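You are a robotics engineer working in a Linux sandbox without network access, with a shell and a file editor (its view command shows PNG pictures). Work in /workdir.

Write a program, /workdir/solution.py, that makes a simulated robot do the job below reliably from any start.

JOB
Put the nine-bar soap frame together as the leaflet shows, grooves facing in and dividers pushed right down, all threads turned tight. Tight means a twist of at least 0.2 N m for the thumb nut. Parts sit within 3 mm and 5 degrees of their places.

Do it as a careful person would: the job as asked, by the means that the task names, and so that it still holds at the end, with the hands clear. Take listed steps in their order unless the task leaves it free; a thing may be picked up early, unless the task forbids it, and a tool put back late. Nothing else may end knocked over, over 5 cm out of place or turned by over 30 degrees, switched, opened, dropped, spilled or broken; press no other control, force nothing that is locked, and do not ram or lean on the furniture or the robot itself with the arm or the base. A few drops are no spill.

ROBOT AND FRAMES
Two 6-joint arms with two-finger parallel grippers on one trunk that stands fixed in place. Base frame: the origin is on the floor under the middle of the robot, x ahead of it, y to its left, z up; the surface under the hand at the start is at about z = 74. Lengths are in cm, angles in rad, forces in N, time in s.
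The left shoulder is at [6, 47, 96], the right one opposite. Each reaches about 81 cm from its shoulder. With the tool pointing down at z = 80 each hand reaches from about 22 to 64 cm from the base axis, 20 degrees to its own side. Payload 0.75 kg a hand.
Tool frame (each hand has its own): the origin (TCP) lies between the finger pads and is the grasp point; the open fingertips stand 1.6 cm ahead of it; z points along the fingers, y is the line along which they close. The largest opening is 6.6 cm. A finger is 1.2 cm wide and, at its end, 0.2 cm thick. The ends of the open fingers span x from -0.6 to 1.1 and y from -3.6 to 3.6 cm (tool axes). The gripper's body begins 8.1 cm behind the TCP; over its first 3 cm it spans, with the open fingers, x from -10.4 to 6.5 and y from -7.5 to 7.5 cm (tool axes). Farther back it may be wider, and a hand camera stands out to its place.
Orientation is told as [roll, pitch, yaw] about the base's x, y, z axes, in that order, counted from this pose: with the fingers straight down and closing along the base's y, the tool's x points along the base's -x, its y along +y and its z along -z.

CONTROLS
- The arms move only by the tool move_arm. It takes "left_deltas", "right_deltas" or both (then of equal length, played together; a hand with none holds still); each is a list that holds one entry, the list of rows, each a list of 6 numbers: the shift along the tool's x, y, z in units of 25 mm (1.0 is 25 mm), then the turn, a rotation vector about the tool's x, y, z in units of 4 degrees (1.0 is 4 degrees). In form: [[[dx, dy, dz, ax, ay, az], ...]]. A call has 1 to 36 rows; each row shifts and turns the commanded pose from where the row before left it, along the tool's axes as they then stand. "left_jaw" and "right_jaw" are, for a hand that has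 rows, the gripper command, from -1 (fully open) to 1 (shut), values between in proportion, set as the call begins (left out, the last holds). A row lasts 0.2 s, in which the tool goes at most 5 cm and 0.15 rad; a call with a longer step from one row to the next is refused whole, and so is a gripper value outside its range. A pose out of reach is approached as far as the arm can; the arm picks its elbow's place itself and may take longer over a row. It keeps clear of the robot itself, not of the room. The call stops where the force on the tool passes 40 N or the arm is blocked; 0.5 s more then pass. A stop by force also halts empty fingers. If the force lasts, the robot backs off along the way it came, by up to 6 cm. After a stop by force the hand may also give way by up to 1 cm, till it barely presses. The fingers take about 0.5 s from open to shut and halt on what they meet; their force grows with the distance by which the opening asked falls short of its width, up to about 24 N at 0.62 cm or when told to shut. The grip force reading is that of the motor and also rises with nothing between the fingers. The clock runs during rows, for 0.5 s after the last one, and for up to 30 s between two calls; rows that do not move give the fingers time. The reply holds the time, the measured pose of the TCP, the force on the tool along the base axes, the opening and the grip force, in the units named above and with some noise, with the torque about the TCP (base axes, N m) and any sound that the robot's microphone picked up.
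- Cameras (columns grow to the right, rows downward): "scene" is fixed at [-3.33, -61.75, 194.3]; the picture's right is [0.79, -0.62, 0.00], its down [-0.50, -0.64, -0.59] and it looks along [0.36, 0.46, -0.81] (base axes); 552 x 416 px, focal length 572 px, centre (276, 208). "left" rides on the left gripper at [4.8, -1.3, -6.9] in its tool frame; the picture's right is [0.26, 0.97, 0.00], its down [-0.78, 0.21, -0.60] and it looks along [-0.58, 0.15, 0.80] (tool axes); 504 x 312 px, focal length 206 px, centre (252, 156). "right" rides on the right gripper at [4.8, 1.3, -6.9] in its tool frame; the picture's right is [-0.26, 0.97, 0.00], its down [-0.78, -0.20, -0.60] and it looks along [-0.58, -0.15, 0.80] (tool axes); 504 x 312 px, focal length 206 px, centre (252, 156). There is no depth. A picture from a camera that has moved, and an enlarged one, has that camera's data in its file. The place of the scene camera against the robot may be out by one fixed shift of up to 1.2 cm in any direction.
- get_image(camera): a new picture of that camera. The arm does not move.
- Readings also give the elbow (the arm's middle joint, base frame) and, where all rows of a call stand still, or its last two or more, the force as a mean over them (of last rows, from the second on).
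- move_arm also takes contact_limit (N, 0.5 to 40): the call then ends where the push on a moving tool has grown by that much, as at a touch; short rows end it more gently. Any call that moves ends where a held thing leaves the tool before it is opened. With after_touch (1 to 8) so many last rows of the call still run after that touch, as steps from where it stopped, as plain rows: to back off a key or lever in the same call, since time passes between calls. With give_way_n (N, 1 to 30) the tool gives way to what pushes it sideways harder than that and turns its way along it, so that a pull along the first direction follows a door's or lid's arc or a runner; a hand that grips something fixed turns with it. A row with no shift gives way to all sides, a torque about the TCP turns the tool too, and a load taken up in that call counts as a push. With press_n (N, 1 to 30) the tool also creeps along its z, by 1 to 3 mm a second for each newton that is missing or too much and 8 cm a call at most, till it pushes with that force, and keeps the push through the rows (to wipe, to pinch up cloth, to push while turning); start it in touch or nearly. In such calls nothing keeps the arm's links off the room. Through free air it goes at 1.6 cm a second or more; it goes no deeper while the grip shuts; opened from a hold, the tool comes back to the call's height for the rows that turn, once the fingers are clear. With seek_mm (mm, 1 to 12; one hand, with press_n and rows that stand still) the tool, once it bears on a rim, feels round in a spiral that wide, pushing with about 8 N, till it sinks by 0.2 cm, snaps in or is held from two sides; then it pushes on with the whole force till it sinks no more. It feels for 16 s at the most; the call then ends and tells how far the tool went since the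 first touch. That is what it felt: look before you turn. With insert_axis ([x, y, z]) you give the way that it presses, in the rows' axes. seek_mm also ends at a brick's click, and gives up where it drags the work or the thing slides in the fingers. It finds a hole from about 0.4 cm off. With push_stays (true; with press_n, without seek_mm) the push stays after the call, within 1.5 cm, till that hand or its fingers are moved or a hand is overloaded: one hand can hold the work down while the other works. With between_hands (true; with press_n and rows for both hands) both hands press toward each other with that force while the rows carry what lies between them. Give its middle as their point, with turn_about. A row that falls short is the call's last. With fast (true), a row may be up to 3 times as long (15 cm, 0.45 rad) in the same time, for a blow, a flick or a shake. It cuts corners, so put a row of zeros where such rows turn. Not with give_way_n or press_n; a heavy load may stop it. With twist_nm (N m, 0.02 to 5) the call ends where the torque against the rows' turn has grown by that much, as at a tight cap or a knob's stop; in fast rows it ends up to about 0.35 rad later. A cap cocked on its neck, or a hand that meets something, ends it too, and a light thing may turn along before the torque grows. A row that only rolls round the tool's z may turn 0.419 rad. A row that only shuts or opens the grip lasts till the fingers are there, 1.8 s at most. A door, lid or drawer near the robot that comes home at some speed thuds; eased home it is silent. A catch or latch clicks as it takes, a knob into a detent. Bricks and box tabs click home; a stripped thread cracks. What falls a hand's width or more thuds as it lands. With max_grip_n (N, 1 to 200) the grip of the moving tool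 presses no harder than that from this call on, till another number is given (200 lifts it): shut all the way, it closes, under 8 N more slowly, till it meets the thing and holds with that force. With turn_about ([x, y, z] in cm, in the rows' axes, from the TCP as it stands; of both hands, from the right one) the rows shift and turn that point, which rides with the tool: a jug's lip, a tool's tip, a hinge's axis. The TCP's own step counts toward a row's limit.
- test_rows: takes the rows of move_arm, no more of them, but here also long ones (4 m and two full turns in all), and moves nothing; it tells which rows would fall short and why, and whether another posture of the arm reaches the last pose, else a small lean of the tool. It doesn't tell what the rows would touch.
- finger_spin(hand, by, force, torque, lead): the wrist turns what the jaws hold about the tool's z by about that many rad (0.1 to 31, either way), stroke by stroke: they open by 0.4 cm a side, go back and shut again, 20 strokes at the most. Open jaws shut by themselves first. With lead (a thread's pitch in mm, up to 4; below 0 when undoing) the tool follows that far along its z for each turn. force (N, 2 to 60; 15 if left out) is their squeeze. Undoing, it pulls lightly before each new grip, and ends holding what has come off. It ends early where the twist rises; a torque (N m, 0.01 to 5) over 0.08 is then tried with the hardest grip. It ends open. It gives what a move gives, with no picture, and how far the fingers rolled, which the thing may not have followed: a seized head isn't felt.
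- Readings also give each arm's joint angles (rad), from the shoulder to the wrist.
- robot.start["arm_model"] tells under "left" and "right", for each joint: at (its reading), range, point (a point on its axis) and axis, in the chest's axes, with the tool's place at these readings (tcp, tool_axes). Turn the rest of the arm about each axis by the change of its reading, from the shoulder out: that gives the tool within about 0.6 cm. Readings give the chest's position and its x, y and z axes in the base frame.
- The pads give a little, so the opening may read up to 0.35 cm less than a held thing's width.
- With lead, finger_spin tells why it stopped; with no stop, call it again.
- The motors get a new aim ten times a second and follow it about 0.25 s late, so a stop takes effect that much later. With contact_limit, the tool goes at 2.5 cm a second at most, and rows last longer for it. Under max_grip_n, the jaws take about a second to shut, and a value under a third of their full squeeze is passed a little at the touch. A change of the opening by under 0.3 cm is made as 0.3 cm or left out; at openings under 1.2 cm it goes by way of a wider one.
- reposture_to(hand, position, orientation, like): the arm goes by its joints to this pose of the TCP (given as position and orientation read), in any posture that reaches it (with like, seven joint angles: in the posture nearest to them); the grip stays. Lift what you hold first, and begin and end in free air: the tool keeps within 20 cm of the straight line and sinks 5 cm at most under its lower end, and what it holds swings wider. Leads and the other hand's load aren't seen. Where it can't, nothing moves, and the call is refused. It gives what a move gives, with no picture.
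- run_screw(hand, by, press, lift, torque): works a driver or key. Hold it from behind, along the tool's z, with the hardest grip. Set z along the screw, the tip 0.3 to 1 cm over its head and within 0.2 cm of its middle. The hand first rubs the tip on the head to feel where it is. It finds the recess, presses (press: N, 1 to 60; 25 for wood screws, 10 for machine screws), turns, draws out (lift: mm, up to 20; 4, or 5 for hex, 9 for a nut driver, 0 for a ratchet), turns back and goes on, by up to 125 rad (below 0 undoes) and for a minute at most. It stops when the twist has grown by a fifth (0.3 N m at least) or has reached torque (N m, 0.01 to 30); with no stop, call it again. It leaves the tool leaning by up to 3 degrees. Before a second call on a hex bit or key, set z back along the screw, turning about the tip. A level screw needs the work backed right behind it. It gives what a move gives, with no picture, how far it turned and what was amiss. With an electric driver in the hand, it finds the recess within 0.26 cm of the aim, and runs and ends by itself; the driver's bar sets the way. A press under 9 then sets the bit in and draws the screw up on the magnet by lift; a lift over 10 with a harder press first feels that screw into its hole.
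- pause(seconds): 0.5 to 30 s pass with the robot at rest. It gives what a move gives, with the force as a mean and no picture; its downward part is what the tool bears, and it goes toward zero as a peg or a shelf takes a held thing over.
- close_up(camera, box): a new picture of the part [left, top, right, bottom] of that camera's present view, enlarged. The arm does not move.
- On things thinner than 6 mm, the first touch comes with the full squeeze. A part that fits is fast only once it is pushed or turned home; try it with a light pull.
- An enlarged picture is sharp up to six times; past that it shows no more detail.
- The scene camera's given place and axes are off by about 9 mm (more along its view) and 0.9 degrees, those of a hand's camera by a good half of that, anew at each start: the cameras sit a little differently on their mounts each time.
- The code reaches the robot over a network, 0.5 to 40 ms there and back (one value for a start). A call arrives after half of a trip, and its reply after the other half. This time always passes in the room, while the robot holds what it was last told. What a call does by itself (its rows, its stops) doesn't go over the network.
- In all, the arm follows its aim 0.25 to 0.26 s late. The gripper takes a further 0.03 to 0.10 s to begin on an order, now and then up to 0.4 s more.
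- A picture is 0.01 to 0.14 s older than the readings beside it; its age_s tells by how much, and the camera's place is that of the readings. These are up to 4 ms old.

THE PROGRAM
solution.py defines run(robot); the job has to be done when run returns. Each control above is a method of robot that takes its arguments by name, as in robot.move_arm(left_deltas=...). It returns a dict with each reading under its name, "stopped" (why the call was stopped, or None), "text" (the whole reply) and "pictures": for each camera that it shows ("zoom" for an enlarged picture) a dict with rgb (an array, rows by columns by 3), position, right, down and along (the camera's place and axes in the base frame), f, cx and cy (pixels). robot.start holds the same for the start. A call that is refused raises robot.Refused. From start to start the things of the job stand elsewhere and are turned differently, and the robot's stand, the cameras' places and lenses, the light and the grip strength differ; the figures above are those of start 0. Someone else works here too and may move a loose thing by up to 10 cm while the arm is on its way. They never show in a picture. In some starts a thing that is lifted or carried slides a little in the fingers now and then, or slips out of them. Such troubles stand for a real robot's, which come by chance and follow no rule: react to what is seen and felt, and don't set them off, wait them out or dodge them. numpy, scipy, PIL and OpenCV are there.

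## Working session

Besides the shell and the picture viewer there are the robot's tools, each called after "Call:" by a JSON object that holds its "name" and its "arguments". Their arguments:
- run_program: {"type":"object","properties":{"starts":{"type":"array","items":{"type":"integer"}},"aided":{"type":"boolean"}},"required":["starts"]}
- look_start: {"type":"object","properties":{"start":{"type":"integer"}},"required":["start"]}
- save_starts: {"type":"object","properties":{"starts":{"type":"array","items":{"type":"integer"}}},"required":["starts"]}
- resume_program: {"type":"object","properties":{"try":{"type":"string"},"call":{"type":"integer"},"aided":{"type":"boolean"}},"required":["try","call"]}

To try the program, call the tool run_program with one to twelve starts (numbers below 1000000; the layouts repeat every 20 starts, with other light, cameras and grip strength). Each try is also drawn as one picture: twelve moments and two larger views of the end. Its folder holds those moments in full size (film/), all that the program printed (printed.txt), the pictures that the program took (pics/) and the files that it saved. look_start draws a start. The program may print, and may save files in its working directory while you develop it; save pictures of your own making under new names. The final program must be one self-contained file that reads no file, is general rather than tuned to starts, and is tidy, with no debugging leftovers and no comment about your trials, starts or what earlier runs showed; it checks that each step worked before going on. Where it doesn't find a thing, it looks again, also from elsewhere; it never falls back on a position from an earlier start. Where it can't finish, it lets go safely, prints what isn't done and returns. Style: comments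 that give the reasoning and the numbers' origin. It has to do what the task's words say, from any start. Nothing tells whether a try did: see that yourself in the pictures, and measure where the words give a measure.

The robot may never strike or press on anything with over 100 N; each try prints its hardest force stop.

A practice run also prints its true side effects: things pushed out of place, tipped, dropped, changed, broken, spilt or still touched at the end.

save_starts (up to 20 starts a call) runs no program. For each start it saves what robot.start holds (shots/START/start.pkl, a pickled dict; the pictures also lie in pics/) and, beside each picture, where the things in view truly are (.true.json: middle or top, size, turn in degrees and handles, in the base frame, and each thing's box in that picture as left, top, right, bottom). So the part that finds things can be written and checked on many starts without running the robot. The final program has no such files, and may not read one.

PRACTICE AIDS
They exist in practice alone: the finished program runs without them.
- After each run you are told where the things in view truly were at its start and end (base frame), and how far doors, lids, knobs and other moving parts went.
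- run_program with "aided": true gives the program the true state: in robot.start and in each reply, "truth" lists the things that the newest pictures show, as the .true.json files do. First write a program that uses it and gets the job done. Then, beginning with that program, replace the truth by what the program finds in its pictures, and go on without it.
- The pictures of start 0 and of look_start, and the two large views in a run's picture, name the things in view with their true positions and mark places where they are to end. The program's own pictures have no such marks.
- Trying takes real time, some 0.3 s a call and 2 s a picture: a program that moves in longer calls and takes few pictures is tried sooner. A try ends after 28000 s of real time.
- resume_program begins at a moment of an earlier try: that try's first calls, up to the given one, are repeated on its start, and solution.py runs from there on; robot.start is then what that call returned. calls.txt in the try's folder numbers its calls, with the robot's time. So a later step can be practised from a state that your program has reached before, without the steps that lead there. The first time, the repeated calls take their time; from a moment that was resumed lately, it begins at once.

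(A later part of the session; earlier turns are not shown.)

```bash
cd /workdir && ls && wc src/* *.py
```

```text
G.pkl
armerr.pkl
cams5.pkl
cams5b.pkl
dev.py
exp.py
explib.py
kin.py
mont.py
pics
runs
shots
solution.py
src
start0
stitch.py
t1.py
t2.py
t3.py
t4.py
t5.py
t6.py
t7.py
t8.py
view
   67   173  1422 src/a_geom.py
  179  1065  8686 src/b_model.py
  282  1786 14645 src/c_vision.py
   91   298  5235 dev.py
   17    59   986 exp.py
   51   141  2352 explib.py
   28    60  1199 kin.py
   12    40   554 mont.py
   68   200  3338 solution.py
    8    42   432 stitch.py
   18    31   838 t1.py
   12    59   834 t2.py
   40   107  1726 t3.py
   14    31   575 t4.py
   42   170  2995 t5.py
   26    63  1333 t6.py
   20    45  1180 t7.py
   22    46  1243 t8.py
  997  4416 49573 total
```

```bash
cd /workdir && cat src/a_geom.py src/b_model.py
```

```text
import itertools

import cv2
import numpy as np
from scipy.spatial.transform import Rotation

# ---------------------------------------------------------------------------------------------
# Poses: 4 x 4 matrices, lengths in cm, angles in rad
# ---------------------------------------------------------------------------------------------

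DEG = np.pi / 180
X, Y, Z = np.eye(3)


def turn(vector):
    return cv2.Rodrigues(np.array(vector, float))[0]


def turn_of(matrix):
    return Rotation.from_matrix(matrix).as_rotvec()


def pose(position=(0, 0, 0), rotation=np.eye(3)):
    T = np.eye(4)
    T[:3, :3], T[:3, 3] = rotation, position
    return T


def flat(x, y, z, yaw=0.0):
    return pose((x, y, z), turn(Z * yaw))


def inverse(T):
    return pose(-T[:3, :3].T @ T[:3, 3], T[:3, :3].T)


def apply(T, points):
    return np.asarray(points, float) @ T[:3, :3].T + T[:3, 3]


def step_pose(step):
    return pose(step[:3], turn(step[3:]))


def step_between(A, B):
    """Shift and turn that lead from pose A to pose B, in A's axes."""
    T = inverse(A) @ B
    return np.r_[T[:3, 3], turn_of(T[:3, :3])]


def shifted(T, shift):
    return pose(T[:3, 3] + shift, T[:3, :3])


def yaw_of(T):
    return np.arctan2(T[1, 0], T[0, 0])


def wrap(angle, period=2 * np.pi):
    return (angle + period / 2) % period - period / 2


def unit(vector):
    return vector / np.linalg.norm(vector)


norm = np.linalg.norm


# ---------------------------------------------------------------------------------------------
# Models of the things. Each is a few convex solids; its origin is the middle of its foot,
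# x runs along it and z up.
# ---------------------------------------------------------------------------------------------

TABLE, WHITE, BROWN, YELLOW, RACK, BLUE, PINK, GROOVE, BLACK, STEEL, HOLE, FINGER, HIDDEN = range(13)


class Solid:
    """The convex body between two matching rings of corners."""

    def __init__(self, first, second, tint):
        first, second = np.array(first, float), np.array(second, float)
        n = len(first)
        self.tint = tint
        self.corners = np.vstack([first, second])
        ring = [(i, (i + 1) % n) for i in range(n)]
        self.edges = np.array(ring + [(a + n, b + n) for a, b in ring] + [(i, i + n) for i in range(n)])
        caps = [np.cross(r[1] - r[0], r[2] - r[0]) for r in (first, second)]
        normals = np.vstack([np.cross(np.roll(first, -1, 0) - first, second - first)] + caps)
        points = np.vstack([first, first[0], second[0]])
        outward = np.sign(np.sum(normals * (points - self.corners.mean(0)), axis=1))
        self.normals = normals * (outward / norm(normals, axis=1))[:, None]
        self.offsets = np.sum(self.normals * points, axis=1)


def prism(outline, axis, low, high, tint):
    """A convex outline, given in the two other axes, drawn out along one axis."""
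    return Solid(*(np.insert(np.array(outline, float), axis, level, axis=1) for level in (low, high)), tint)


def oblong(xs, ys, z):
    return [(xs[0], ys[0], z), (xs[1], ys[0], z), (xs[1], ys[1], z), (xs[0], ys[1], z)]


def box(xs, ys, zs, tint):
    return Solid(oblong(xs, ys, zs[0]), oblong(xs, ys, zs[1]), tint)


def disc(x, y, radius, zs, tint, sides=20):
    angles = np.arange(sides) * 2 * np.pi / sides
    return prism(np.c_[x + radius * np.cos(angles), y + radius * np.sin(angles)], 2, zs[0], zs[1], tint)


def span(half):
    return -half, half


G = dict(plate=1.6, floor=1.88, floor_x=9.85, floor_y=7.45, plate_x=13.5, plate_y=10.5,
         post_in=11.09, post_out=12.5, post_y0=6.31, post_y1=9.35, top=6.2, lead=0.15, lead_h=0.4,
         wing_x=8.7, wing_in=8.67, wing_out=9.35, wing_top=6.2, wlead=0.15, wlead_h=0.4,
         stud_x=11.8, stud_y=8.05, stud_r=0.3, stud_top=8.8, stud_c=0.05,
         side_l=11.0, side_g=3.35, end_l=7.45, end_g=2.55, wall_t=0.55, wall_h=4.6, groove=0.21, groove_y=0.15,
         flare=0.16, flare_h=0.3, end_c=0.12, end_ch=0.25, side_c=0.12, side_ch=0.25,
         long_l=10.25, long_g=3.35, cross_l=7.85, cross_g=2.55, div_t=0.15, div_h=4.2, slot=0.21, slot_h=2.05,
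         sflare=0.17, sflare_h=0.28, div_c=0.19, div_ch=0.3,
         bar_l=13.0, bar_w=1.0, bar_h=1.2, hole_x=11.8, hole_r=0.4, nut_r=1.35, nut_h=1.6, nut_hole=0.33,
         board=0.8, rail_x=7.0, rail_y0=-3.55, rail_y1=10.5, brail_x=7.0, brail_w=0.58, brail_y0=-11.8, brail_y1=-4.45,
         rail_w=0.58, rail_top=2.2, srail_x=5.2, lrack_x=13.5, srack_x=10, rack_y=12.5,
         f_z=1.52, f_x0=-0.11, f_x1=0.88, f_t=0.158, f_r0=-1.09, f_r1=1.41, f_rt=1.42, f_y=-0.013, f_ry=0.258)


def base_solids():
    g = G
    solids = [box(span(g['plate_x']), span(g['plate_y']), (0, g['plate']), WHITE),
              box(span(g['floor_x']), span(g['floor_y']), (g['plate'], g['floor']), WHITE)]
    for sx, sy in itertools.product((1, -1), repeat=2):
        post = [(g['post_in'], g['plate']), (g['post_out'], g['plate']), (g['post_out'], g['top']),
                (g['post_in'] + g['lead'], g['top']), (g['post_in'], g['top'] - g['lead_h'])]
        wing = [(g['wing_in'], g['plate']), (g['wing_out'], g['plate']), (g['wing_out'], g['wing_top']),
                (g['wing_in'] + g['wlead'], g['wing_top']), (g['wing_in'], g['wing_top'] - g['wlead_h'])]
        solids += [prism(np.array(post) * (sx, 1), 1, sy * g['post_y0'], sy * g['post_y1'], BROWN),
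                   prism(np.array(wing) * (sy, 1), 0, sx * g['wing_x'], sx * g['post_in'], BROWN),
                   disc(sx * g['stud_x'], sy * g['stud_y'], g['stud_r'], (g['top'], g['stud_top'] - g['stud_c']), STEEL)]
    return solids


def wall_solids(half, groove_at, c, ch):
    """A side or an end: a back plate and three panels with the grooves between them, facing +y."""
    g = G
    h, w, f, fh = g['wall_h'], g['groove'], g['flare'], g['flare_h']
    back = [(-half + c, 0), (half - c, 0), (half, ch), (half, h), (-half, h), (-half, ch)]
    a, b = groove_at - w, groove_at + w
    middle = [(-a, 0), (a, 0), (a, h - fh), (a - f, h), (-a + f, h), (-a, h - fh)]
    outer = np.array([(b, 0), (half - c, 0), (half, ch), (half, h), (b + f, h), (b, h - fh)])
    return [prism(back, 1, -g['wall_t'], g['groove_y'], YELLOW)] + [
        prism(panel, 1, g['groove_y'], g['wall_t'], YELLOW) for panel in (middle, outer, outer * (-1, 1))] + [
        box((k * a, k * b), (g['groove_y'], g['wall_t'] - 0.002), (0.002, h - fh), GROOVE) for k in (1, -1)]


def divider_solids(half, slot_at, slots_up, tint):
    g = G
    h, m, f, fh, c, ch = g['div_h'], g['slot_h'], g['sflare'], g['sflare_h'], g['div_c'], g['div_ch']
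    a, b = slot_at - g['slot'], slot_at + g['slot']
    if slots_up:
        strip = [(-half + c, 0), (half - c, 0), (half, ch), (half, m), (-half, m), (-half, ch)]
        middle = [(-a, m), (a, m), (a, h - fh), (a - f, h), (-a + f, h), (-a, h - fh)]
        outer = np.array([(b, m), (half, m), (half, h), (b + f, h), (b, h - fh)])
    else:
        strip = [(-half, m), (half, m), (half, h), (-half, h)]
        middle = [(-a, m), (a, m), (a, fh), (a - f, 0), (-a + f, 0), (-a, fh)]
        outer = np.array([(b, m), (half, m), (half, ch), (half - c, 0), (b + f, 0), (b, fh)])
    return [prism(part, 1, -g['div_t'], g['div_t'], tint) for part in (strip, middle, outer, outer * (-1, 1))]


def bar_solids():
    g = G
    return [box(span(g['bar_l']), span(g['bar_w']), (0, g['bar_h']), BROWN)] + [
        disc(x, 0, g['hole_r'], (-0.002, g['bar_h'] + 0.002), HOLE, 12) for x in span(g['hole_x'])]


def nut_solids():
    g = G
    return [disc(0, 0, g['nut_r'], (0, g['nut_h']), BLACK, 12),
            disc(0, 0, g['nut_hole'], (-0.002, g['nut_h'] + 0.002), HOLE, 12)]


def rack_solids(half, rail_at, for_bars):
    g = G
    solids = [box(span(half), span(g['rack_y']), (0, g['board']), RACK)]
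    for x in span(rail_at):
        solids.append(box((x - g['rail_w'], x + g['rail_w']), (g['rail_y0'], g['rail_y1']), (g['board'], g['rail_top']), RACK))
    for x in span(g['brail_x']) if for_bars else ():
        solids.append(box((x - g['brail_w'], x + g['brail_w']), (g['brail_y0'], g['brail_y1']), (g['board'], 1.6), RACK))
    return solids


def finger_solids(side):
    g = G
    def level(z):
        k = (g['f_z'] - z) / 2.75
        mix = lambda a, b: g[a] + k * (g[b] - g[a])
        return oblong((mix('f_x0', 'f_r0'), mix('f_x1', 'f_r1')), (side * mix('f_y', 'f_ry'), side * mix('f_t', 'f_rt')), z)
    rings = [level(-1.23)] + [oblong(xs, side * np.array(ys), z) for xs, ys, z in (
        ((-2.05, 2.0), (0.45, 2.25), -3.45), ((-2.65, 2.85), (0.55, 2.45), -4.75), ((-2.65, 3.05), (0.55, 2.45), -7.7))]
    return [Solid(level(g['f_z']), level(-1.23), FINGER)] + [Solid(a, b, HIDDEN) for a, b in zip(rings, rings[1:])]


def make_solids():
    g = G
    return {'base': base_solids(),
            'side': wall_solids(g['side_l'], g['side_g'], g['side_c'], g['side_ch']),
            'end': wall_solids(g['end_l'], g['end_g'], g['end_c'], g['end_ch']),
            'long divider': divider_solids(g['long_l'], g['long_g'], True, BLUE),
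            'cross divider': divider_solids(g['cross_l'], g['cross_g'], False, PINK),
            'finger+': finger_solids(1), 'finger-': finger_solids(-1), 'bar': bar_solids(), 'nut': nut_solids(),
            'long rack': rack_solids(g['lrack_x'], g['rail_x'], True), 'short rack': rack_solids(g['srack_x'], g['srail_x'], False)}


SOLIDS = make_solids()


class Body:
    """A thing, a hand or a camera, with its pose in the frame of whatever carries it."""

    def __init__(self, kind, local, parent=None):
        self.kind, self.local, self.parent = kind, local, parent
        self.solids = SOLIDS.get(kind, [])

    @property
    def T(self):
        return self.local if self.parent is None else self.parent.T @ self.local

    @property
    def at(self):
        return self.T[:3, 3]

    def put(self, T):
        self.local = T if self.parent is None else inverse(self.parent.T) @ T

    def hand_to(self, parent):
        T = self.T
        self.parent = parent
        self.put(T)

    def chain(self):
        return [self] + (self.parent.chain() if self.parent else [])
```

```bash
cd /workdir && cat src/c_vision.py dev.py
```

```text
# ---------------------------------------------------------------------------------------------
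# Seeing: the models' edges are drawn into each picture and pulled onto the picture's edges
# ---------------------------------------------------------------------------------------------

TABLE_Z = 74.0

# Look of each material on a level face: log brightness, log red/green, log blue/green.
LOOKS = np.array([
    (5.20, 0.12, -0.33),    # table
    (5.40, 0.00, 0.00),     # white
    (4.55, 0.42, -0.36),    # brown
    (4.95, 0.19, -0.75),    # yellow
    (4.95, 0.27, -0.50),    # rack
    (4.95, -0.38, 0.33),    # blue
    (4.95, 0.72, 0.22),     # pink
    (4.20, 0.20, -0.60),    # groove
    (4.05, 0.00, 0.05),     # black
    (5.00, 0.00, 0.00),     # steel
    (3.20, 0.10, -0.05),    # hole
    (3.60, 0.02, -0.02),    # finger
    (3.60, 0.00, 0.00)])    # hidden
UPRIGHT_SHADE = 0.55        # an upright face is darker than a level one by this much (log)
LOOK_SPREAD = np.array([0.40, 0.10, 0.16])


def look_of(rgb):
    """Brightness and hue as logarithms, so that exposure and cast drop out of any difference."""
    logs = np.log(rgb + 8.0)
    return np.stack([np.log(rgb.mean(-1) + 8.0), logs[..., 0] - logs[..., 1], logs[..., 2] - logs[..., 1]], -1)


def sample(image, points):
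    points = points.astype(np.float32)
    return cv2.remap(image, points[..., 0], points[..., 1], cv2.INTER_LINEAR, borderMode=cv2.BORDER_REPLICATE)


class View:
    """One picture, plain or enlarged, and the camera (x right, y down, z along) that took it."""

    def __init__(self, picture, camera):
        self.camera = camera
        self.rgb = np.asarray(picture['rgb'], np.float32)
        self.f = picture['f']
        self.centre = np.array([picture['cx'], picture['cy']]) - 0.5
        self.size = np.array(self.rgb.shape[1::-1])

    def pixels(self, in_camera):
        return self.f * in_camera[..., :2] / np.maximum(in_camera[..., 2:], 1e-3) + self.centre

    def project(self, points):
        return self.pixels(apply(inverse(self.camera.T), points))

    def rays(self, pixels):
        flat_part = (np.asarray(pixels, float) - self.centre) / self.f
        return np.concatenate([flat_part, np.ones_like(flat_part[..., :1])], -1)

    def on_level(self, pixels, z):
        T = self.camera.T
        rays = self.rays(pixels) @ T[:3, :3].T
        return T[:3, 3] + rays * ((z - T[2, 3]) / np.minimum(rays[..., 2:], -1e-3))

    def inside(self, pixels, margin=0):
        return np.all((pixels >= margin) & (pixels <= self.size - 1 - margin), axis=-1)

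    def cast(self, pixels, bodies):
        """Depth, material and face normal (camera axes) of what the models show at these pixels."""
        to_camera = inverse(self.camera.T)
        rays = self.rays(pixels)
        up = to_camera[:3, 2]
        depth = (TABLE_Z - self.camera.at[2]) / np.minimum(rays @ up, -1e-3)
        tint, normal = np.full(len(rays), TABLE), np.tile(up, (len(rays), 1))
        low, high = pixels.min(0), pixels.max(0)
        for body in bodies:
            T = to_camera @ body.T
            for solid in body.solids:
                corners = apply(T, solid.corners)
                if corners[:, 2].max() < 0.5:
                    continue
                near = np.arange(len(rays))
                if corners[:, 2].min() > 0.5:
                    drawn = self.pixels(corners)
                    a, b = drawn.min(0), drawn.max(0)
                    if (a > high).any() or (b < low).any():
                        continue
                    near = np.flatnonzero((pixels[:, 0] >= a[0]) & (pixels[:, 0] <= b[0])
                                          & (pixels[:, 1] >= a[1]) & (pixels[:, 1] <= b[1]))
                normals = solid.normals @ T[:3, :3].T
                slope = rays[near] @ normals.T
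                t = (solid.offsets + normals @ T[:3, 3]) / np.where(np.abs(slope) < 1e-9, 1e-9, slope)
                entries = np.where(slope < 0, t, -1e9)
                entry, leave = entries.max(1, initial=-1e9), np.where(slope >= 0, t, 1e9).min(1, initial=1e9)
                hit = (entry < leave) & (entry > 0.5) & (entry < depth[near])
                if hit.any():
                    depth[near[hit]], tint[near[hit]] = entry[hit], solid.tint
                    normal[near[hit]] = normals[entries[hit].argmax(1)]
        return depth, tint, normal


class Marks:
    """Points on the visible edges of some bodies in one view, with the contrast expected there."""

    def __init__(self, view, bodies, scene, spacing=6.0):
        self.view, self.bodies = view, list(bodies)
        to_camera = inverse(view.camera.T)
        found = [self.spread(k, to_camera @ body.T, spacing) for k, body in enumerate(self.bodies)]
        self.owner, self.local, self.points, along, self.edge = (np.concatenate(column) for column in zip(*found))
        self.count = len(self.owner)
        if not self.count:
            return
        pixels = view.pixels(self.points)
        tangent = view.pixels(self.points + 0.01 * along) - pixels
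        tangent /= norm(tangent, axis=1, keepdims=True) + 1e-12
        self.normal = tangent[:, ::-1] * (1, -1)
        # Rays just beside a point tell whether it is seen; rays farther out, what lies either side.
        beside = pixels + np.array([-0.05, 0.05, -1.8, 1.8])[:, None, None] * self.normal
        depth, tint, face = (a.reshape(4, self.count, *a.shape[1:]) for a in view.cast(beside.reshape(-1, 2), scene))
        gap = depth[:2] - self.points[:, 2]
        seen = (gap.min(0) > -0.08) & (np.abs(gap).min(0) < 0.08)
        bent = np.sum(face[0] * face[1], axis=1) < 0.8
        real = (tint[0] != tint[1]) | bent | (np.abs(gap).max(0) > 0.25)
        clean = (tint[0] == tint[2]) & (tint[1] == tint[3]) & (tint != HIDDEN).all(0)
        clean &= (np.sum(face[:2] * face[2:], axis=2) > 0.8).all(0) | (tint[0] != tint[1])
        looks = LOOKS[tint[2:]]
        looks[..., 0] -= UPRIGHT_SHADE * (1 - np.clip(face[2:] @ to_camera[:3, 2], 0, 1)) * (tint[2:] < STEEL)
        self.contrast = looks[1] - looks[0]
        self.tints = tint[2:].T
        # The hue of something nearly black tells little.
        dark = (tint[2:] >= BLACK).any(0)[:, None]
        self.spreads = LOOK_SPREAD * np.where(dark, (1.0, 2.5, 2.5), 1.0)
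        keep = seen & real & clean & (norm(self.contrast / self.spreads, axis=1) > 0.9)
        for name in ('owner', 'local', 'points', 'normal', 'contrast', 'spreads', 'tints', 'edge'):
            setattr(self, name, getattr(self, name)[keep])
        self.count = int(keep.sum())

    def spread(self, index, T, spacing):
        view, solids = self.view, self.bodies[index].solids
        ends = np.concatenate([solid.corners[solid.edges] for solid in solids])
        in_camera = apply(T, ends)
        depth = np.maximum(in_camera[..., 2].mean(1), 3.0)
        length = norm(ends[:, 1] - ends[:, 0], axis=1) * view.f / depth
        counts = np.where(length > 1.0, np.clip(np.round(length / spacing), 1, 300), 0).astype(int)
        edge = np.repeat(np.arange(len(ends)), counts)
        part = ((np.arange(len(edge)) - np.repeat(np.cumsum(counts) - counts, counts) + 0.5) / counts[edge])[:, None]
        local = ends[edge, 0] * (1 - part) + ends[edge, 1] * part
        points = apply(T, local)
        ok = (points[:, 2] > 1.5) & view.inside(view.pixels(points), 4)
        along = (in_camera[:, 1] - in_camera[:, 0])[edge[ok]]
        return np.full(ok.sum(), index), local[ok], points[ok], along, np.c_[edge[ok], part[ok]]

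    def world(self):
        points = np.empty_like(self.local)
        for k, body in enumerate(self.bodies):
            points[self.owner == k] = apply(body.T, self.local[self.owner == k])
        return points

    def likeness(self, contrast):
        """0 to 1: how well a measured contrast agrees with the expected one, in kind and in size."""
        expected, measured = (self.contrast / self.spreads)[:, None], contrast / self.spreads[:, None]
        size = norm(expected, axis=-1)
        share = np.sum(measured * expected, -1) / size ** 2
        miss = norm(measured - np.clip(share, 0.6, 1.4)[..., None] * expected, axis=-1)
        return np.clip(share / 0.4, 0, 1) / (1 + (miss / (0.8 + 0.2 * size)) ** 4)

    def search(self, reach):
        """Look across each mark, reach pixels either way, for up to three edges that could be its own."""
        self.origin = self.view.project(self.world())
        reach = int(np.ceil(reach)) + 3
        steps = np.arange(-reach, reach + 1)
        line = self.origin[:, None] + steps[None, :, None] * self.normal[:, None]
        tangent = (self.normal[:, ::-1] * (-1, 1))[:, None]
        colours = sum(sample(self.view.rgb, line + k * tangent) for k in (-1.3, 0, 1.3)) / 3
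        slope = norm(colours[:, 2:] - colours[:, :-2], axis=2)
        before, here, after = slope[:, :-2], slope[:, 1:-1], slope[:, 2:]
        looks = look_of(colours)
        merit = self.likeness(looks[:, 4:] - looks[:, :-4])
        sharp = here / (norm(colours[:, 4:] - colours[:, :-4], axis=2) + 6.0)
        merit *= (here >= before) & (here > after) & self.view.inside(line[:, 2:-2], 2)
        merit *= np.clip((sharp - 0.3) / 0.3, 0, 1)
        place = steps[2:-2] + 0.5 * (before - after) / np.minimum(before - 2 * here + after, -1e-6)
        best = np.argsort(-merit, axis=1)[:, :3]
        self.places, self.merits = np.take_along_axis(place, best, 1), np.take_along_axis(merit, best, 1)

    def misses(self, width):
        """Distance from each mark to its most likely edge, and the trust in that pairing."""
        now = np.sum((self.view.project(self.world()) - self.origin) * self.normal, axis=1)
        miss = self.places - now[:, None]
        trust = self.merits / (1 + (miss / width) ** 2) ** 2
        best = trust.argmax(1)[:, None]
        miss, top = np.take_along_axis(miss, best, 1)[:, 0], np.take_along_axis(trust, best, 1)[:, 0]
        return miss, top * top / (trust.sum(1) + 1e-9)

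    def slopes(self, free):
        """How far each mark moves across its edge for a step of each free body, in that body's axes."""
        C, points = self.view.camera.T, self.world()
        p = apply(inverse(C), points)
        across = np.c_[self.normal, -np.sum(self.normal * p[:, :2], axis=1) / p[:, 2]] * self.view.f / p[:, 2:]
        across = across @ C[:3, :3].T
        J = np.zeros((self.count, 6 * len(free)))
        for k, body in enumerate(free):
            carried = np.array([body in owner.chain() for owner in self.bodies], float)[self.owner]
            sign = carried - (body in self.view.camera.chain())
            if sign.any():
                T = body.T
                moment = np.cross(points - T[:3, 3], across)
                J[:, 6 * k:6 * k + 6] = sign[:, None] * np.c_[across @ T[:3, :3], moment @ T[:3, :3]]
        return J


def doubt(shift, angle):
    """Standard deviations of a pose along and about its own axes, from cm and degrees."""
    return np.maximum(np.r_[np.broadcast_to(shift, 3), np.broadcast_to(angle, 3) * DEG], 1e-5)


class Fit:
    """Moves the free bodies (a dict of their doubts) till the bodies' edges lie on the pictures'."""

    def __init__(self, views, bodies, scene, free, reaches=(12, 5, 2.5), priors=None):
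        self.free = list(free)
        priors = [(priors or {}).get(body, body.local) for body in free]
        stiffness = 1 / np.concatenate([free[body] for body in free]) ** 2
        self.marks, H = [], np.diag(stiffness)
        for reach in reaches:
            self.marks = [m for m in (Marks(view, bodies, scene) for view in views) if m.count]
            for marks in self.marks:
                marks.search(reach)
            for width in np.geomspace(0.8 * reach, max(0.25 * reach, 0.9), 4):
                H = np.diag(stiffness)
                pull = -stiffness * np.concatenate([step_between(T, body.local) for T, body in zip(priors, free)])
                for marks in self.marks:
                    miss, trust = marks.misses(width)
                    J = marks.slopes(self.free)
                    # Neighbouring marks share their errors, so each counts as 1.5 pixels at best.
                    weight = trust / max(width, 1.5) ** 2
                    H += J.T @ (J * weight[:, None])
                    pull += J.T @ (miss * weight)
                for body, step in zip(free, np.linalg.solve(H, pull).reshape(-1, 6)):
                    body.local = body.local @ step_pose(step)
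        self.covariance = np.linalg.inv(H)

    def support(self, body=None, view=None):
        """The share of a body's marks that lie on a fitting edge, and the number of its marks."""
        hits = total = 0
        for marks in self.marks:
            if view is None or marks.view.camera is view.camera:
                own = np.array([body is None or b is body for b in marks.bodies])[marks.owner]
                miss, trust = marks.misses(2.0)
                hits += np.sum(own & (np.abs(miss) < 1.2) & (trust > 0.15))
                total += own.sum()
        return hits / max(total, 1), int(total)

    def doubt_of(self, body):
        k = 6 * self.free.index(body)
        return np.sqrt(np.diag(self.covariance)[k:k + 6])


def best_step(view, bodies, scene, mover, steps, blur):
    """Tries many small steps of one body (a thing or the camera's carrier) against one view at once."""
    marks = Marks(view, bodies, scene, spacing=max(5.0, 2.5 * blur))
    if marks.count < 8:
        return np.zeros(6), 0.0
    looks = look_of(cv2.GaussianBlur(view.rgb, (0, 0), 0.6 * blur))
    T, to_camera = mover.T, inverse(view.camera.T)
    local = apply(inverse(T), marks.world())
    rotations = Rotation.from_rotvec(steps[:, 3:]).as_matrix()
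    scores = []
    for k in range(0, len(steps), 1000):
        R, shift = rotations[k:k + 1000], steps[k:k + 1000, None, :3]
        moved = (local - shift) @ R if mover in view.camera.chain() else local @ R.transpose(0, 2, 1) + shift
        pixels = view.pixels(apply(to_camera @ T, moved)).transpose(1, 0, 2)
        across = 1.3 * blur * marks.normal[:, None]
        merit = marks.likeness(sample(looks, pixels + across) - sample(looks, pixels - across))
        scores.append(np.mean(merit * view.inside(pixels), axis=0))
    scores = np.concatenate(scores)
    return steps[scores.argmax()], scores.max()


def grid(*ranges):
    """All steps of a six-axis grid; each range is (limit, pitch), or 0 for an axis that is held."""
    axes = [np.arange(-round(r[0] / r[1]), round(r[0] / r[1]) + 1) * r[1] if r else [0.0] for r in ranges]
    return np.stack(np.meshgrid(*axes, indexing='ij'), -1).reshape(-1, 6)
import pickle,sys,glob,time,json
from PIL import Image
for _f in sorted(glob.glob('/workdir/src/[a-y]_*.py')): exec(compile(open(_f).read(),_f,'exec'))
np.set_printoptions(suppress=True,linewidth=200,precision=3)
def cam_pose(p):
    R=np.array([p['right'],p['down'],p['along']]).T
    u,_,vt=np.linalg.svd(R)
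    return pose(p['position'],u@vt)
def tool_pose(r,h):
    return pose(r[h+'_position'],Rotation.from_euler('xyz',r[h+'_orientation']).as_matrix()@np.diag([-1.,1,-1]))
def draw(view,bodies,scene,scale=2,reach=3):
    im=cv2.resize(np.clip(view.rgb,0,255).astype(np.uint8),None,fx=scale,fy=scale,interpolation=cv2.INTER_CUBIC)
    m=Marks(view,bodies,scene,spacing=4)
    if m.count:
        m.search(reach);miss,tr=m.misses(2.0)
        for p,a,t in zip(m.origin,miss,tr):
            c=(0,255,0) if (abs(a)<1.2 and t>0.15) else (255,0,255) if t<0.02 else (255,255,0)
            cv2.circle(im,tuple(int(round(v*8)) for v in (p+.5)*scale-.5),8,c,-1,cv2.LINE_AA,3)
    return im
def sheet(ims,cols,out='/workdir/view/a.png'):
    w=max(i.shape[1] for i in ims);h=max(i.shape[0] for i in ims)
    W=np.zeros((h*((len(ims)+cols-1)//cols),w*min(cols,len(ims)),3),np.uint8)
    for j,i in enumerate(ims): W[(j//cols)*h:(j//cols)*h+i.shape[0],(j%cols)*w:(j%cols)*w+i.shape[1]]=i
    Image.fromarray(W).save(out)
def refresh(bodies):
    SOLIDS.update(make_solids())
    for b in bodies:
        if b.kind in SOLIDS: b.solids=SOLIDS[b.kind]
def geofit(groups,free,params,reaches,sig=0.3,verbose=True,priors={}):
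    """groups: list of (views,bodies,scene)"""
    allb=list({id(b):b for g in groups for b in g[2]}.values())
    fl=list(free);pri=[priors.get(b,b.local).copy() for b in fl];g0=np.array([G[k] for k in params])
    st=np.r_[1/np.concatenate([free[b] for b in fl])**2,np.full(len(params),1/sig**2)]
    def ends(sol): return np.concatenate([s.corners[s.edges] for s in sol])
    for reach in reaches:
        ms=[m for m in (Marks(v,b,s,4) for vs,b,s in groups for v in vs) if m.count]
        for m in ms:m.search(reach)
        E0={k:ends(v) for k,v in make_solids().items()};dE=[]
        for k in params:
            G[k]+=1e-3;dE.append({kk:(ends(v)-E0[kk])/1e-3 for kk,v in make_solids().items()});G[k]-=1e-3
        for width in np.geomspace(.8*reach,max(.25*reach,.9),4):
            H=np.diag(st);g=-st*np.r_[np.concatenate([step_between(T,b.local) for T,b in zip(pri,fl)]),np.array([G[k] for k in params])-g0]
            DL=[]
            for m in ms:
                miss,tr=m.misses(width);J=m.slopes(fl)
                C=m.view.camera.T;p=apply(inverse(C),m.world())
                ac=(np.c_[m.normal,-np.sum(m.normal*p[:,:2],1)/p[:,2]]*m.view.f/p[:,2:])@C[:3,:3].T
                dl=np.zeros((len(params),m.count,3));Jg=np.zeros((m.count,len(params)))
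                for k,b in enumerate(m.bodies):
                    o=m.owner==k;e=m.edge[o,0].astype(int);t=m.edge[o,1:2]
                    for j in range(len(params)):
                        d=dE[j][b.kind][e];dl[j,o]=d[:,0]*(1-t)+d[:,1]*t
                        Jg[o,j]=np.sum(ac[o]*(dl[j,o]@b.T[:3,:3].T),1)
                DL.append(dl);J=np.c_[J,Jg];w=tr/max(width,1.5)**2
                H+=J.T@(J*w[:,None]);g+=J.T@(miss*w)
            s=np.linalg.solve(H,g)
            for b,x in zip(fl,s[:6*len(fl)].reshape(-1,6)): b.local=b.local@step_pose(x)
            for k,x in zip(params,s[6*len(fl):]):G[k]+=x
            for m,dl in zip(ms,DL): m.local=m.local+np.tensordot(s[6*len(fl):],dl,1)
        refresh(allb)
    sd=np.sqrt(np.diag(np.linalg.inv(H)))[6*len(fl):]
    if verbose:print(', '.join(f'{k}={G[k]:.3f}({d:.3f})' for k,d in zip(params,sd)))
    return ms
def tintmap(view,scene,step=2):
    W,H=view.size
    px=np.stack(np.meshgrid(np.arange(0,W,step),np.arange(0,H,step)),-1).astype(float)
    d,t,n=view.cast(px.reshape(-1,2),scene)
    return t.reshape(px.shape[:2])
def mkhand(r,pic,h):
    T=tool_pose(r,h);hand=Body('hand',T);cam=Body('cam',inverse(T)@cam_pose(pic),hand)
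    w=r[h+'_grip_width']/2
    return hand,cam,[Body('finger+',pose((0,w,0)),hand),Body('finger-',pose((0,-w,0)),hand)]
def fit_mount(v,fs,scene=[]):
    cam=v.camera;T0=cam.local
    st,sc=best_step(v,fs,fs+scene,cam,grid((1.,.1),(1.,.1),(1.2,.2),0,0,0),2)
    cam.local=cam.local@step_pose(st)
    return Fit([v],fs,fs+scene,{cam:doubt(.3,.4)},(6,4,2.5),{cam:T0})
def truth_world(start):
    seen={}
    for c in ['scene','left','right']:
        for t in json.load(open(f'/workdir/shots/{start%20}/pics/000_{c}.true.json'))['things']: seen[(t['name'],tuple(t['centre']))]=t
    K={'frame base':'base','frame side':'side','frame end':'end','long divider':'long divider','cross divider':'cross divider','clamp bar':'bar','thumb nut':'nut'}
    out=[]
    for t in seen.values():
        if t['name'] in K and t['tilt'] in(0,180):
            c=t['centre'];k=K[t['name']]
            out.append(Body(k,flat(c[0],c[1],c[2]-t['size'][2]/2,t['yaw']*DEG+(np.pi if k in('side','end') else 0))))
    for rk,k in(('long rack','long divider'),('short rack','cross divider')):
        ds=[b for b in out if b.kind==k];m=np.mean([b.at for b in ds],0);yaw=yaw_of(ds[0].T)
        r=Body(rk,flat(m[0],m[1],74,yaw)@pose((0,.2,0)));out.append(r)
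    return out
```

```bash
cd /workdir && cat kin.py explib.py exp.py mont.py
```

```text
import numpy as np
from scipy.spatial.transform import Rotation as Rot
R0=np.diag([-1.,1,-1])
def rot(o): return Rot.from_euler('xyz',o).as_matrix()@R0
class Kin:
    def __init__(s,m,chest=(0,0,96)):
        s.at=np.array(m['at']);s.P=np.array(m['point'])+chest;s.A=np.array(m['axis']);s.tcp=np.array(m['tcp'])+chest;s.R=np.array(m['tool_axes']).T
        s.idx=[0,1,3,4,5,6]
    def fk(s,q):
        R=np.eye(3);t=np.zeros(3);ax=[];pt=[]
        for i in s.idx:
            a=s.A[i]/np.linalg.norm(s.A[i]);ax.append(R@a);pt.append(R@s.P[i]+t)
            Ri=Rot.from_rotvec(a*(q[i]-s.at[i])).as_matrix()
            t=t+R@(s.P[i]-Ri@s.P[i]);R=R@Ri
        p=R@s.tcp+t
        J=np.array([np.r_[np.cross(a,p-c),a] for a,c in zip(ax,pt)]).T
        return p,R@s.R,J
    def ik(s,p,R,q):
        q=np.array(q,float)
        for _ in range(100):
            p0,Ra,J=s.fk(q)
            e=np.r_[p-p0,Rot.from_matrix(R@Ra.T).as_rotvec()]
            W=np.diag([1,1,1,30,30,30])
            d=np.linalg.solve((W@J).T@(W@J)+1e-2*np.eye(6),(W@J).T@W@e)
            d*=min(1,0.3/np.abs(d).max()) if np.abs(d).max()>0 else 1
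            q[s.idx]+=d
            if np.abs(d).max()<1e-6:break
        return q
import numpy as np, pickle, time
from scipy.spatial.transform import Rotation as Rot
R0=np.diag([-1.,1,-1])
def rot(o): return Rot.from_euler('xyz',o).as_matrix()@R0
class X:
    def __init__(s,robot):
        s.robot=robot;s.log=[];s.r=robot.start;s.pics=[]
        s.cmd={h:[np.array(s.r[h+'_position'],float),rot(s.r[h+'_orientation'])] for h in('left','right')}
    def rec(s,tag,r):
        s.r=r
        d={k:v for k,v in r.items() if k not in('pictures',)}
        s.log.append((tag,{h:[c[0].copy(),c[1].copy()] for h,c in s.cmd.items()},d))
    def go(s,tag,tg,n=None,hold=0,step=2.5,**k):
        N=1
        for h,(p1,R1) in tg.items():
            c=s.cmd[h]
            if R1 is None:R1=c[1]
            N=max(N,np.ceil(np.linalg.norm(np.array(p1)-c[0])/step),np.ceil(np.linalg.norm(Rot.from_matrix(c[1].T@R1).as_rotvec())/0.14))
        n=int(n or N)
        for h,(p1,R1) in tg.items():
            c=s.cmd[h];p1=np.array(p1,float)
            if R1 is None:R1=c[1]
            rv=Rot.from_matrix(c[1].T@R1).as_rotvec()
            rows=[];Rc=c[1]
            for i in range(n):
                rows.append([float(x) for x in list(Rc.T@(p1-c[0])/n/2.5)+list(np.degrees(rv)/n/4)])
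                Rc=Rc@Rot.from_rotvec(rv/n).as_matrix()
            rows+=[[0.]*6]*hold
            k[h+'_deltas']=[rows];s.cmd[h]=[p1,R1]
        r=s.robot.move_arm(**k);s.rec(tag,r)
        if r['stopped']:print(tag,'STOP',r['stopped'])
        return r
    def pic(s,tag,cam,box=None):
        r=s.robot.get_image(camera=cam) if box is None else s.robot.close_up(camera=cam,box=[float(b) for b in box])
        p=r['pictures']['zoom' if box is not None else cam]
        s.pics.append((tag,cam,box,p,{k:v for k,v in s.r.items() if k!='pictures'},r.get('truth')))
        return p
    def save(s):
        pickle.dump(s.log,open('log.pkl','wb'));pickle.dump(s.pics,open('pics.pkl','wb'))
def box_at(p,P,w):
    d=np.array(P)-p['position'];z=d@p['along']
    u=p['cx']+p['f']*(d@p['right'])/z;v=p['cy']+p['f']*(d@p['down'])/z
    H,W=p['rgb'].shape[:2]
    hw=max(p['f']*w/z/2,W/12);hh=hw*H/W
    hw=min(hw,W/2);hh=min(hh,H/2)
    u=np.clip(u,hw,W-hw);v=np.clip(v,hh,H-hh)
    return [u-hw,v-hh,u+hw,v+hh]
def tiles(x,tag,cam,n,rows):
    for r in range(rows):
        for c in range(n):
            x.pic(tag,cam,[504/n*c,312/n*r,504/n*(c+1),312/n*(r+1)])
def run(robot):
    x=X(robot);rng=np.random.default_rng(1)
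    c=np.mean([t['centre'] for t in robot.start['truth']['things'] if t['name']=='frame base'],0) if isinstance(robot.start['truth'],dict) else None
    if c is None: c=np.mean([t['centre'] for t in robot.start['truth'] if t['name']=='frame base'],0)
    for it in range(14):
        tg={}
        for h,sg in(('left',1),('right',-1)):
            while True:
                p=np.array([c[0]+rng.uniform(-16,4),c[1]+sg*rng.uniform(15,34),rng.uniform(86,92)])
                R=rot([rng.uniform(-.25,.25),rng.uniform(-.25,.25),rng.uniform(-1.7,1.7)])
                if 30<np.linalg.norm(p-20*R[:,2]-[6,47*sg,96])<57:break
            tg[h]=(p,R)
        x.go('big',tg,hold=1)
        for j in range(3):
            if j:x.go('small',{h:(x.cmd[h][0]+0.6*rng.normal(size=3),Rot.from_rotvec(0.02*rng.normal(size=3)).as_matrix()@x.cmd[h][1]) for h in x.cmd},hold=1)
            for h in x.cmd: x.pic(f'v{it}_{j}',h)
    x.save()
import sys
from PIL import Image
def mont(files,out,cols=3,scale=1.0):
    ims=[Image.open(f).convert('RGB') for f in files]
    if scale!=1: ims=[i.resize((int(i.width*scale),int(i.height*scale)),Image.LANCZOS) for i in ims]
    w=max(i.width for i in ims);h=max(i.height for i in ims)
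    rows=(len(ims)+cols-1)//cols
    W=Image.new('RGB',(w*min(cols,len(ims)),h*rows))
    for j,im in enumerate(ims): W.paste(im,((j%cols)*w,(j//cols)*h))
    W.save(out)
if __name__=='__main__':
    mont(sys.argv[4:],sys.argv[1],int(sys.argv[2]),float(sys.argv[3]))
```

```bash
cd /workdir && ls start0/pics runs shots/0/pics && python3 mont.py view/a.png 2 1.6 start0/pics/000_scene.png start0/pics/000_right.png start0/pics/000_left.png && cat shots/0/pics/000_scene.true.json | head -c 3000
```

```text
runs:
002_start2
003_start2
004_start2
005_start3
006_start3
007_start6
008_start1
008_start2
009_start2
010_start10
010_start13

shots/0/pics:
000_left.json
000_left.png
000_left.true.json
000_right.json
000_right.png
000_right.true.json
000_scene.json
000_scene.png
000_scene.true.json

start0/pics:
000_left.json
000_left.png
000_right.json
000_right.png
000_scene.json
000_scene.png
{"time_s": 0.0, "things": [{"name": "frame base", "centre": [51.7, -1.7, 78.4], "size": [27.0, 21.0, 8.8], "yaw": 170.0, "tilt": 0, "foot_top_z": [74.0, 82.8], "box": [241, 162, 367, 276]}, {"name": "frame side", "centre": [53.2, 30.9, 77.1], "size": [22.0, 1.1, 4.6], "yaw": -88.0, "tilt": 0, "foot_top_z": [74.8, 79.4], "box": [202, 108, 254, 163]}, {"name": "frame side", "centre": [57.6, 31.0, 77.1], "size": [22.0, 1.1, 4.6], "yaw": -88.0, "tilt": 0, "foot_top_z": [74.8, 79.4], "box": [215, 101, 267, 158]}, {"name": "frame end", "centre": [53.8, -27.5, 77.1], "size": [14.9, 1.1, 4.6], "yaw": -90.0, "tilt": 0, "foot_top_z": [74.8, 79.4], "box": [353, 258, 405, 315]}, {"name": "frame end", "centre": [58.2, -27.5, 77.1], "size": [14.9, 1.1, 4.6], "yaw": -90.0, "tilt": 0, "foot_top_z": [74.8, 79.4], "box": [367, 248, 419, 304]}, {"name": "long divider", "centre": [45.6, 30.7, 76.9], "size": [20.5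, 0.3, 4.2], "yaw": -88.0, "tilt": 0, "foot_top_z": [74.8, 79.0], "box": [183, 129, 229, 178]}, {"name": "long divider", "centre": [49.2, 30.8, 76.9], "size": [20.5, 0.3, 4.2], "yaw": -88.0, "tilt": 0, "foot_top_z": [74.8, 79.0], "box": [193, 117, 239, 171]}, {"name": "cross divider", "centre": [46.2, -27.5, 76.9], "size": [15.7, 0.3, 4.2], "yaw": -90.0, "tilt": 0, "foot_top_z": [74.8, 79.0], "box": [329, 276, 380, 335]}, {"name": "cross divider", "centre": [49.8, -27.5, 76.9], "size": [15.7, 0.3, 4.2], "yaw": -90.0, "tilt": 0, "foot_top_z": [74.8, 79.0], "box": [341, 268, 392, 326]}, {"name": "clamp bar", "centre": [41.4, 30.5, 76.2], "size": [26.0, 2.0, 1.2], "yaw": -88.0, "tilt": 0, "foot_top_z": [75.6, 76.8], "box": [167, 134, 224, 192]}, {"name": "clamp bar", "centre": [30.6, 28.8, 74.6], "size": [26.0, 2.0, 1.2], "yaw": -95.0, "tilt": 0, "foot_top_z": [74.0, 75.2], "box": [136, 152, 189, 224]}, {"name": "thumb nut", "centre": [32.0, -6.2, 74.8], "size": [2.7, 2.7, 1.6], "yaw": -146.0, "tilt": 0, "foot_top_z": [74.0, 75.6], "box": [239, 272, 243, 283]}, {"name": "thumb nut", "centre": [39.7, -25.1, 75.6], "size": [2.7, 2.7, 1.6], "yaw": 90.0, "tilt": 0, "foot_top_z": [74.8, 76.4], "box": [317, 310, 330, 323]}, {"name": "thumb nut", "centre": [38.5, -30.6, 75.6], "size": [2.7, 2.7, 1.6], "yaw": -5.0, "tilt": 0, "foot_top_z": [74.8, 76.4], "box": [330, 331, 342, 345]}, {"name": "thumb nut", "centre": [69.7, -37.5, 74.8], "size": [2.7, 2.7, 1.6], "yaw": -123.0, "tilt": 0, "foot_top_z": [74.0, 75.6], "box": [450, 277, 463, 290]}, {"name": "short parts rack", "centre": [48.2, -27.5, 75.1], "size": [20.0, 25.0, 2.2], "yaw": -90.0, "tilt": 0, "foot_top_z": [74.0, 76.2], "box": [291, 246, 429, 373]}]}
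```

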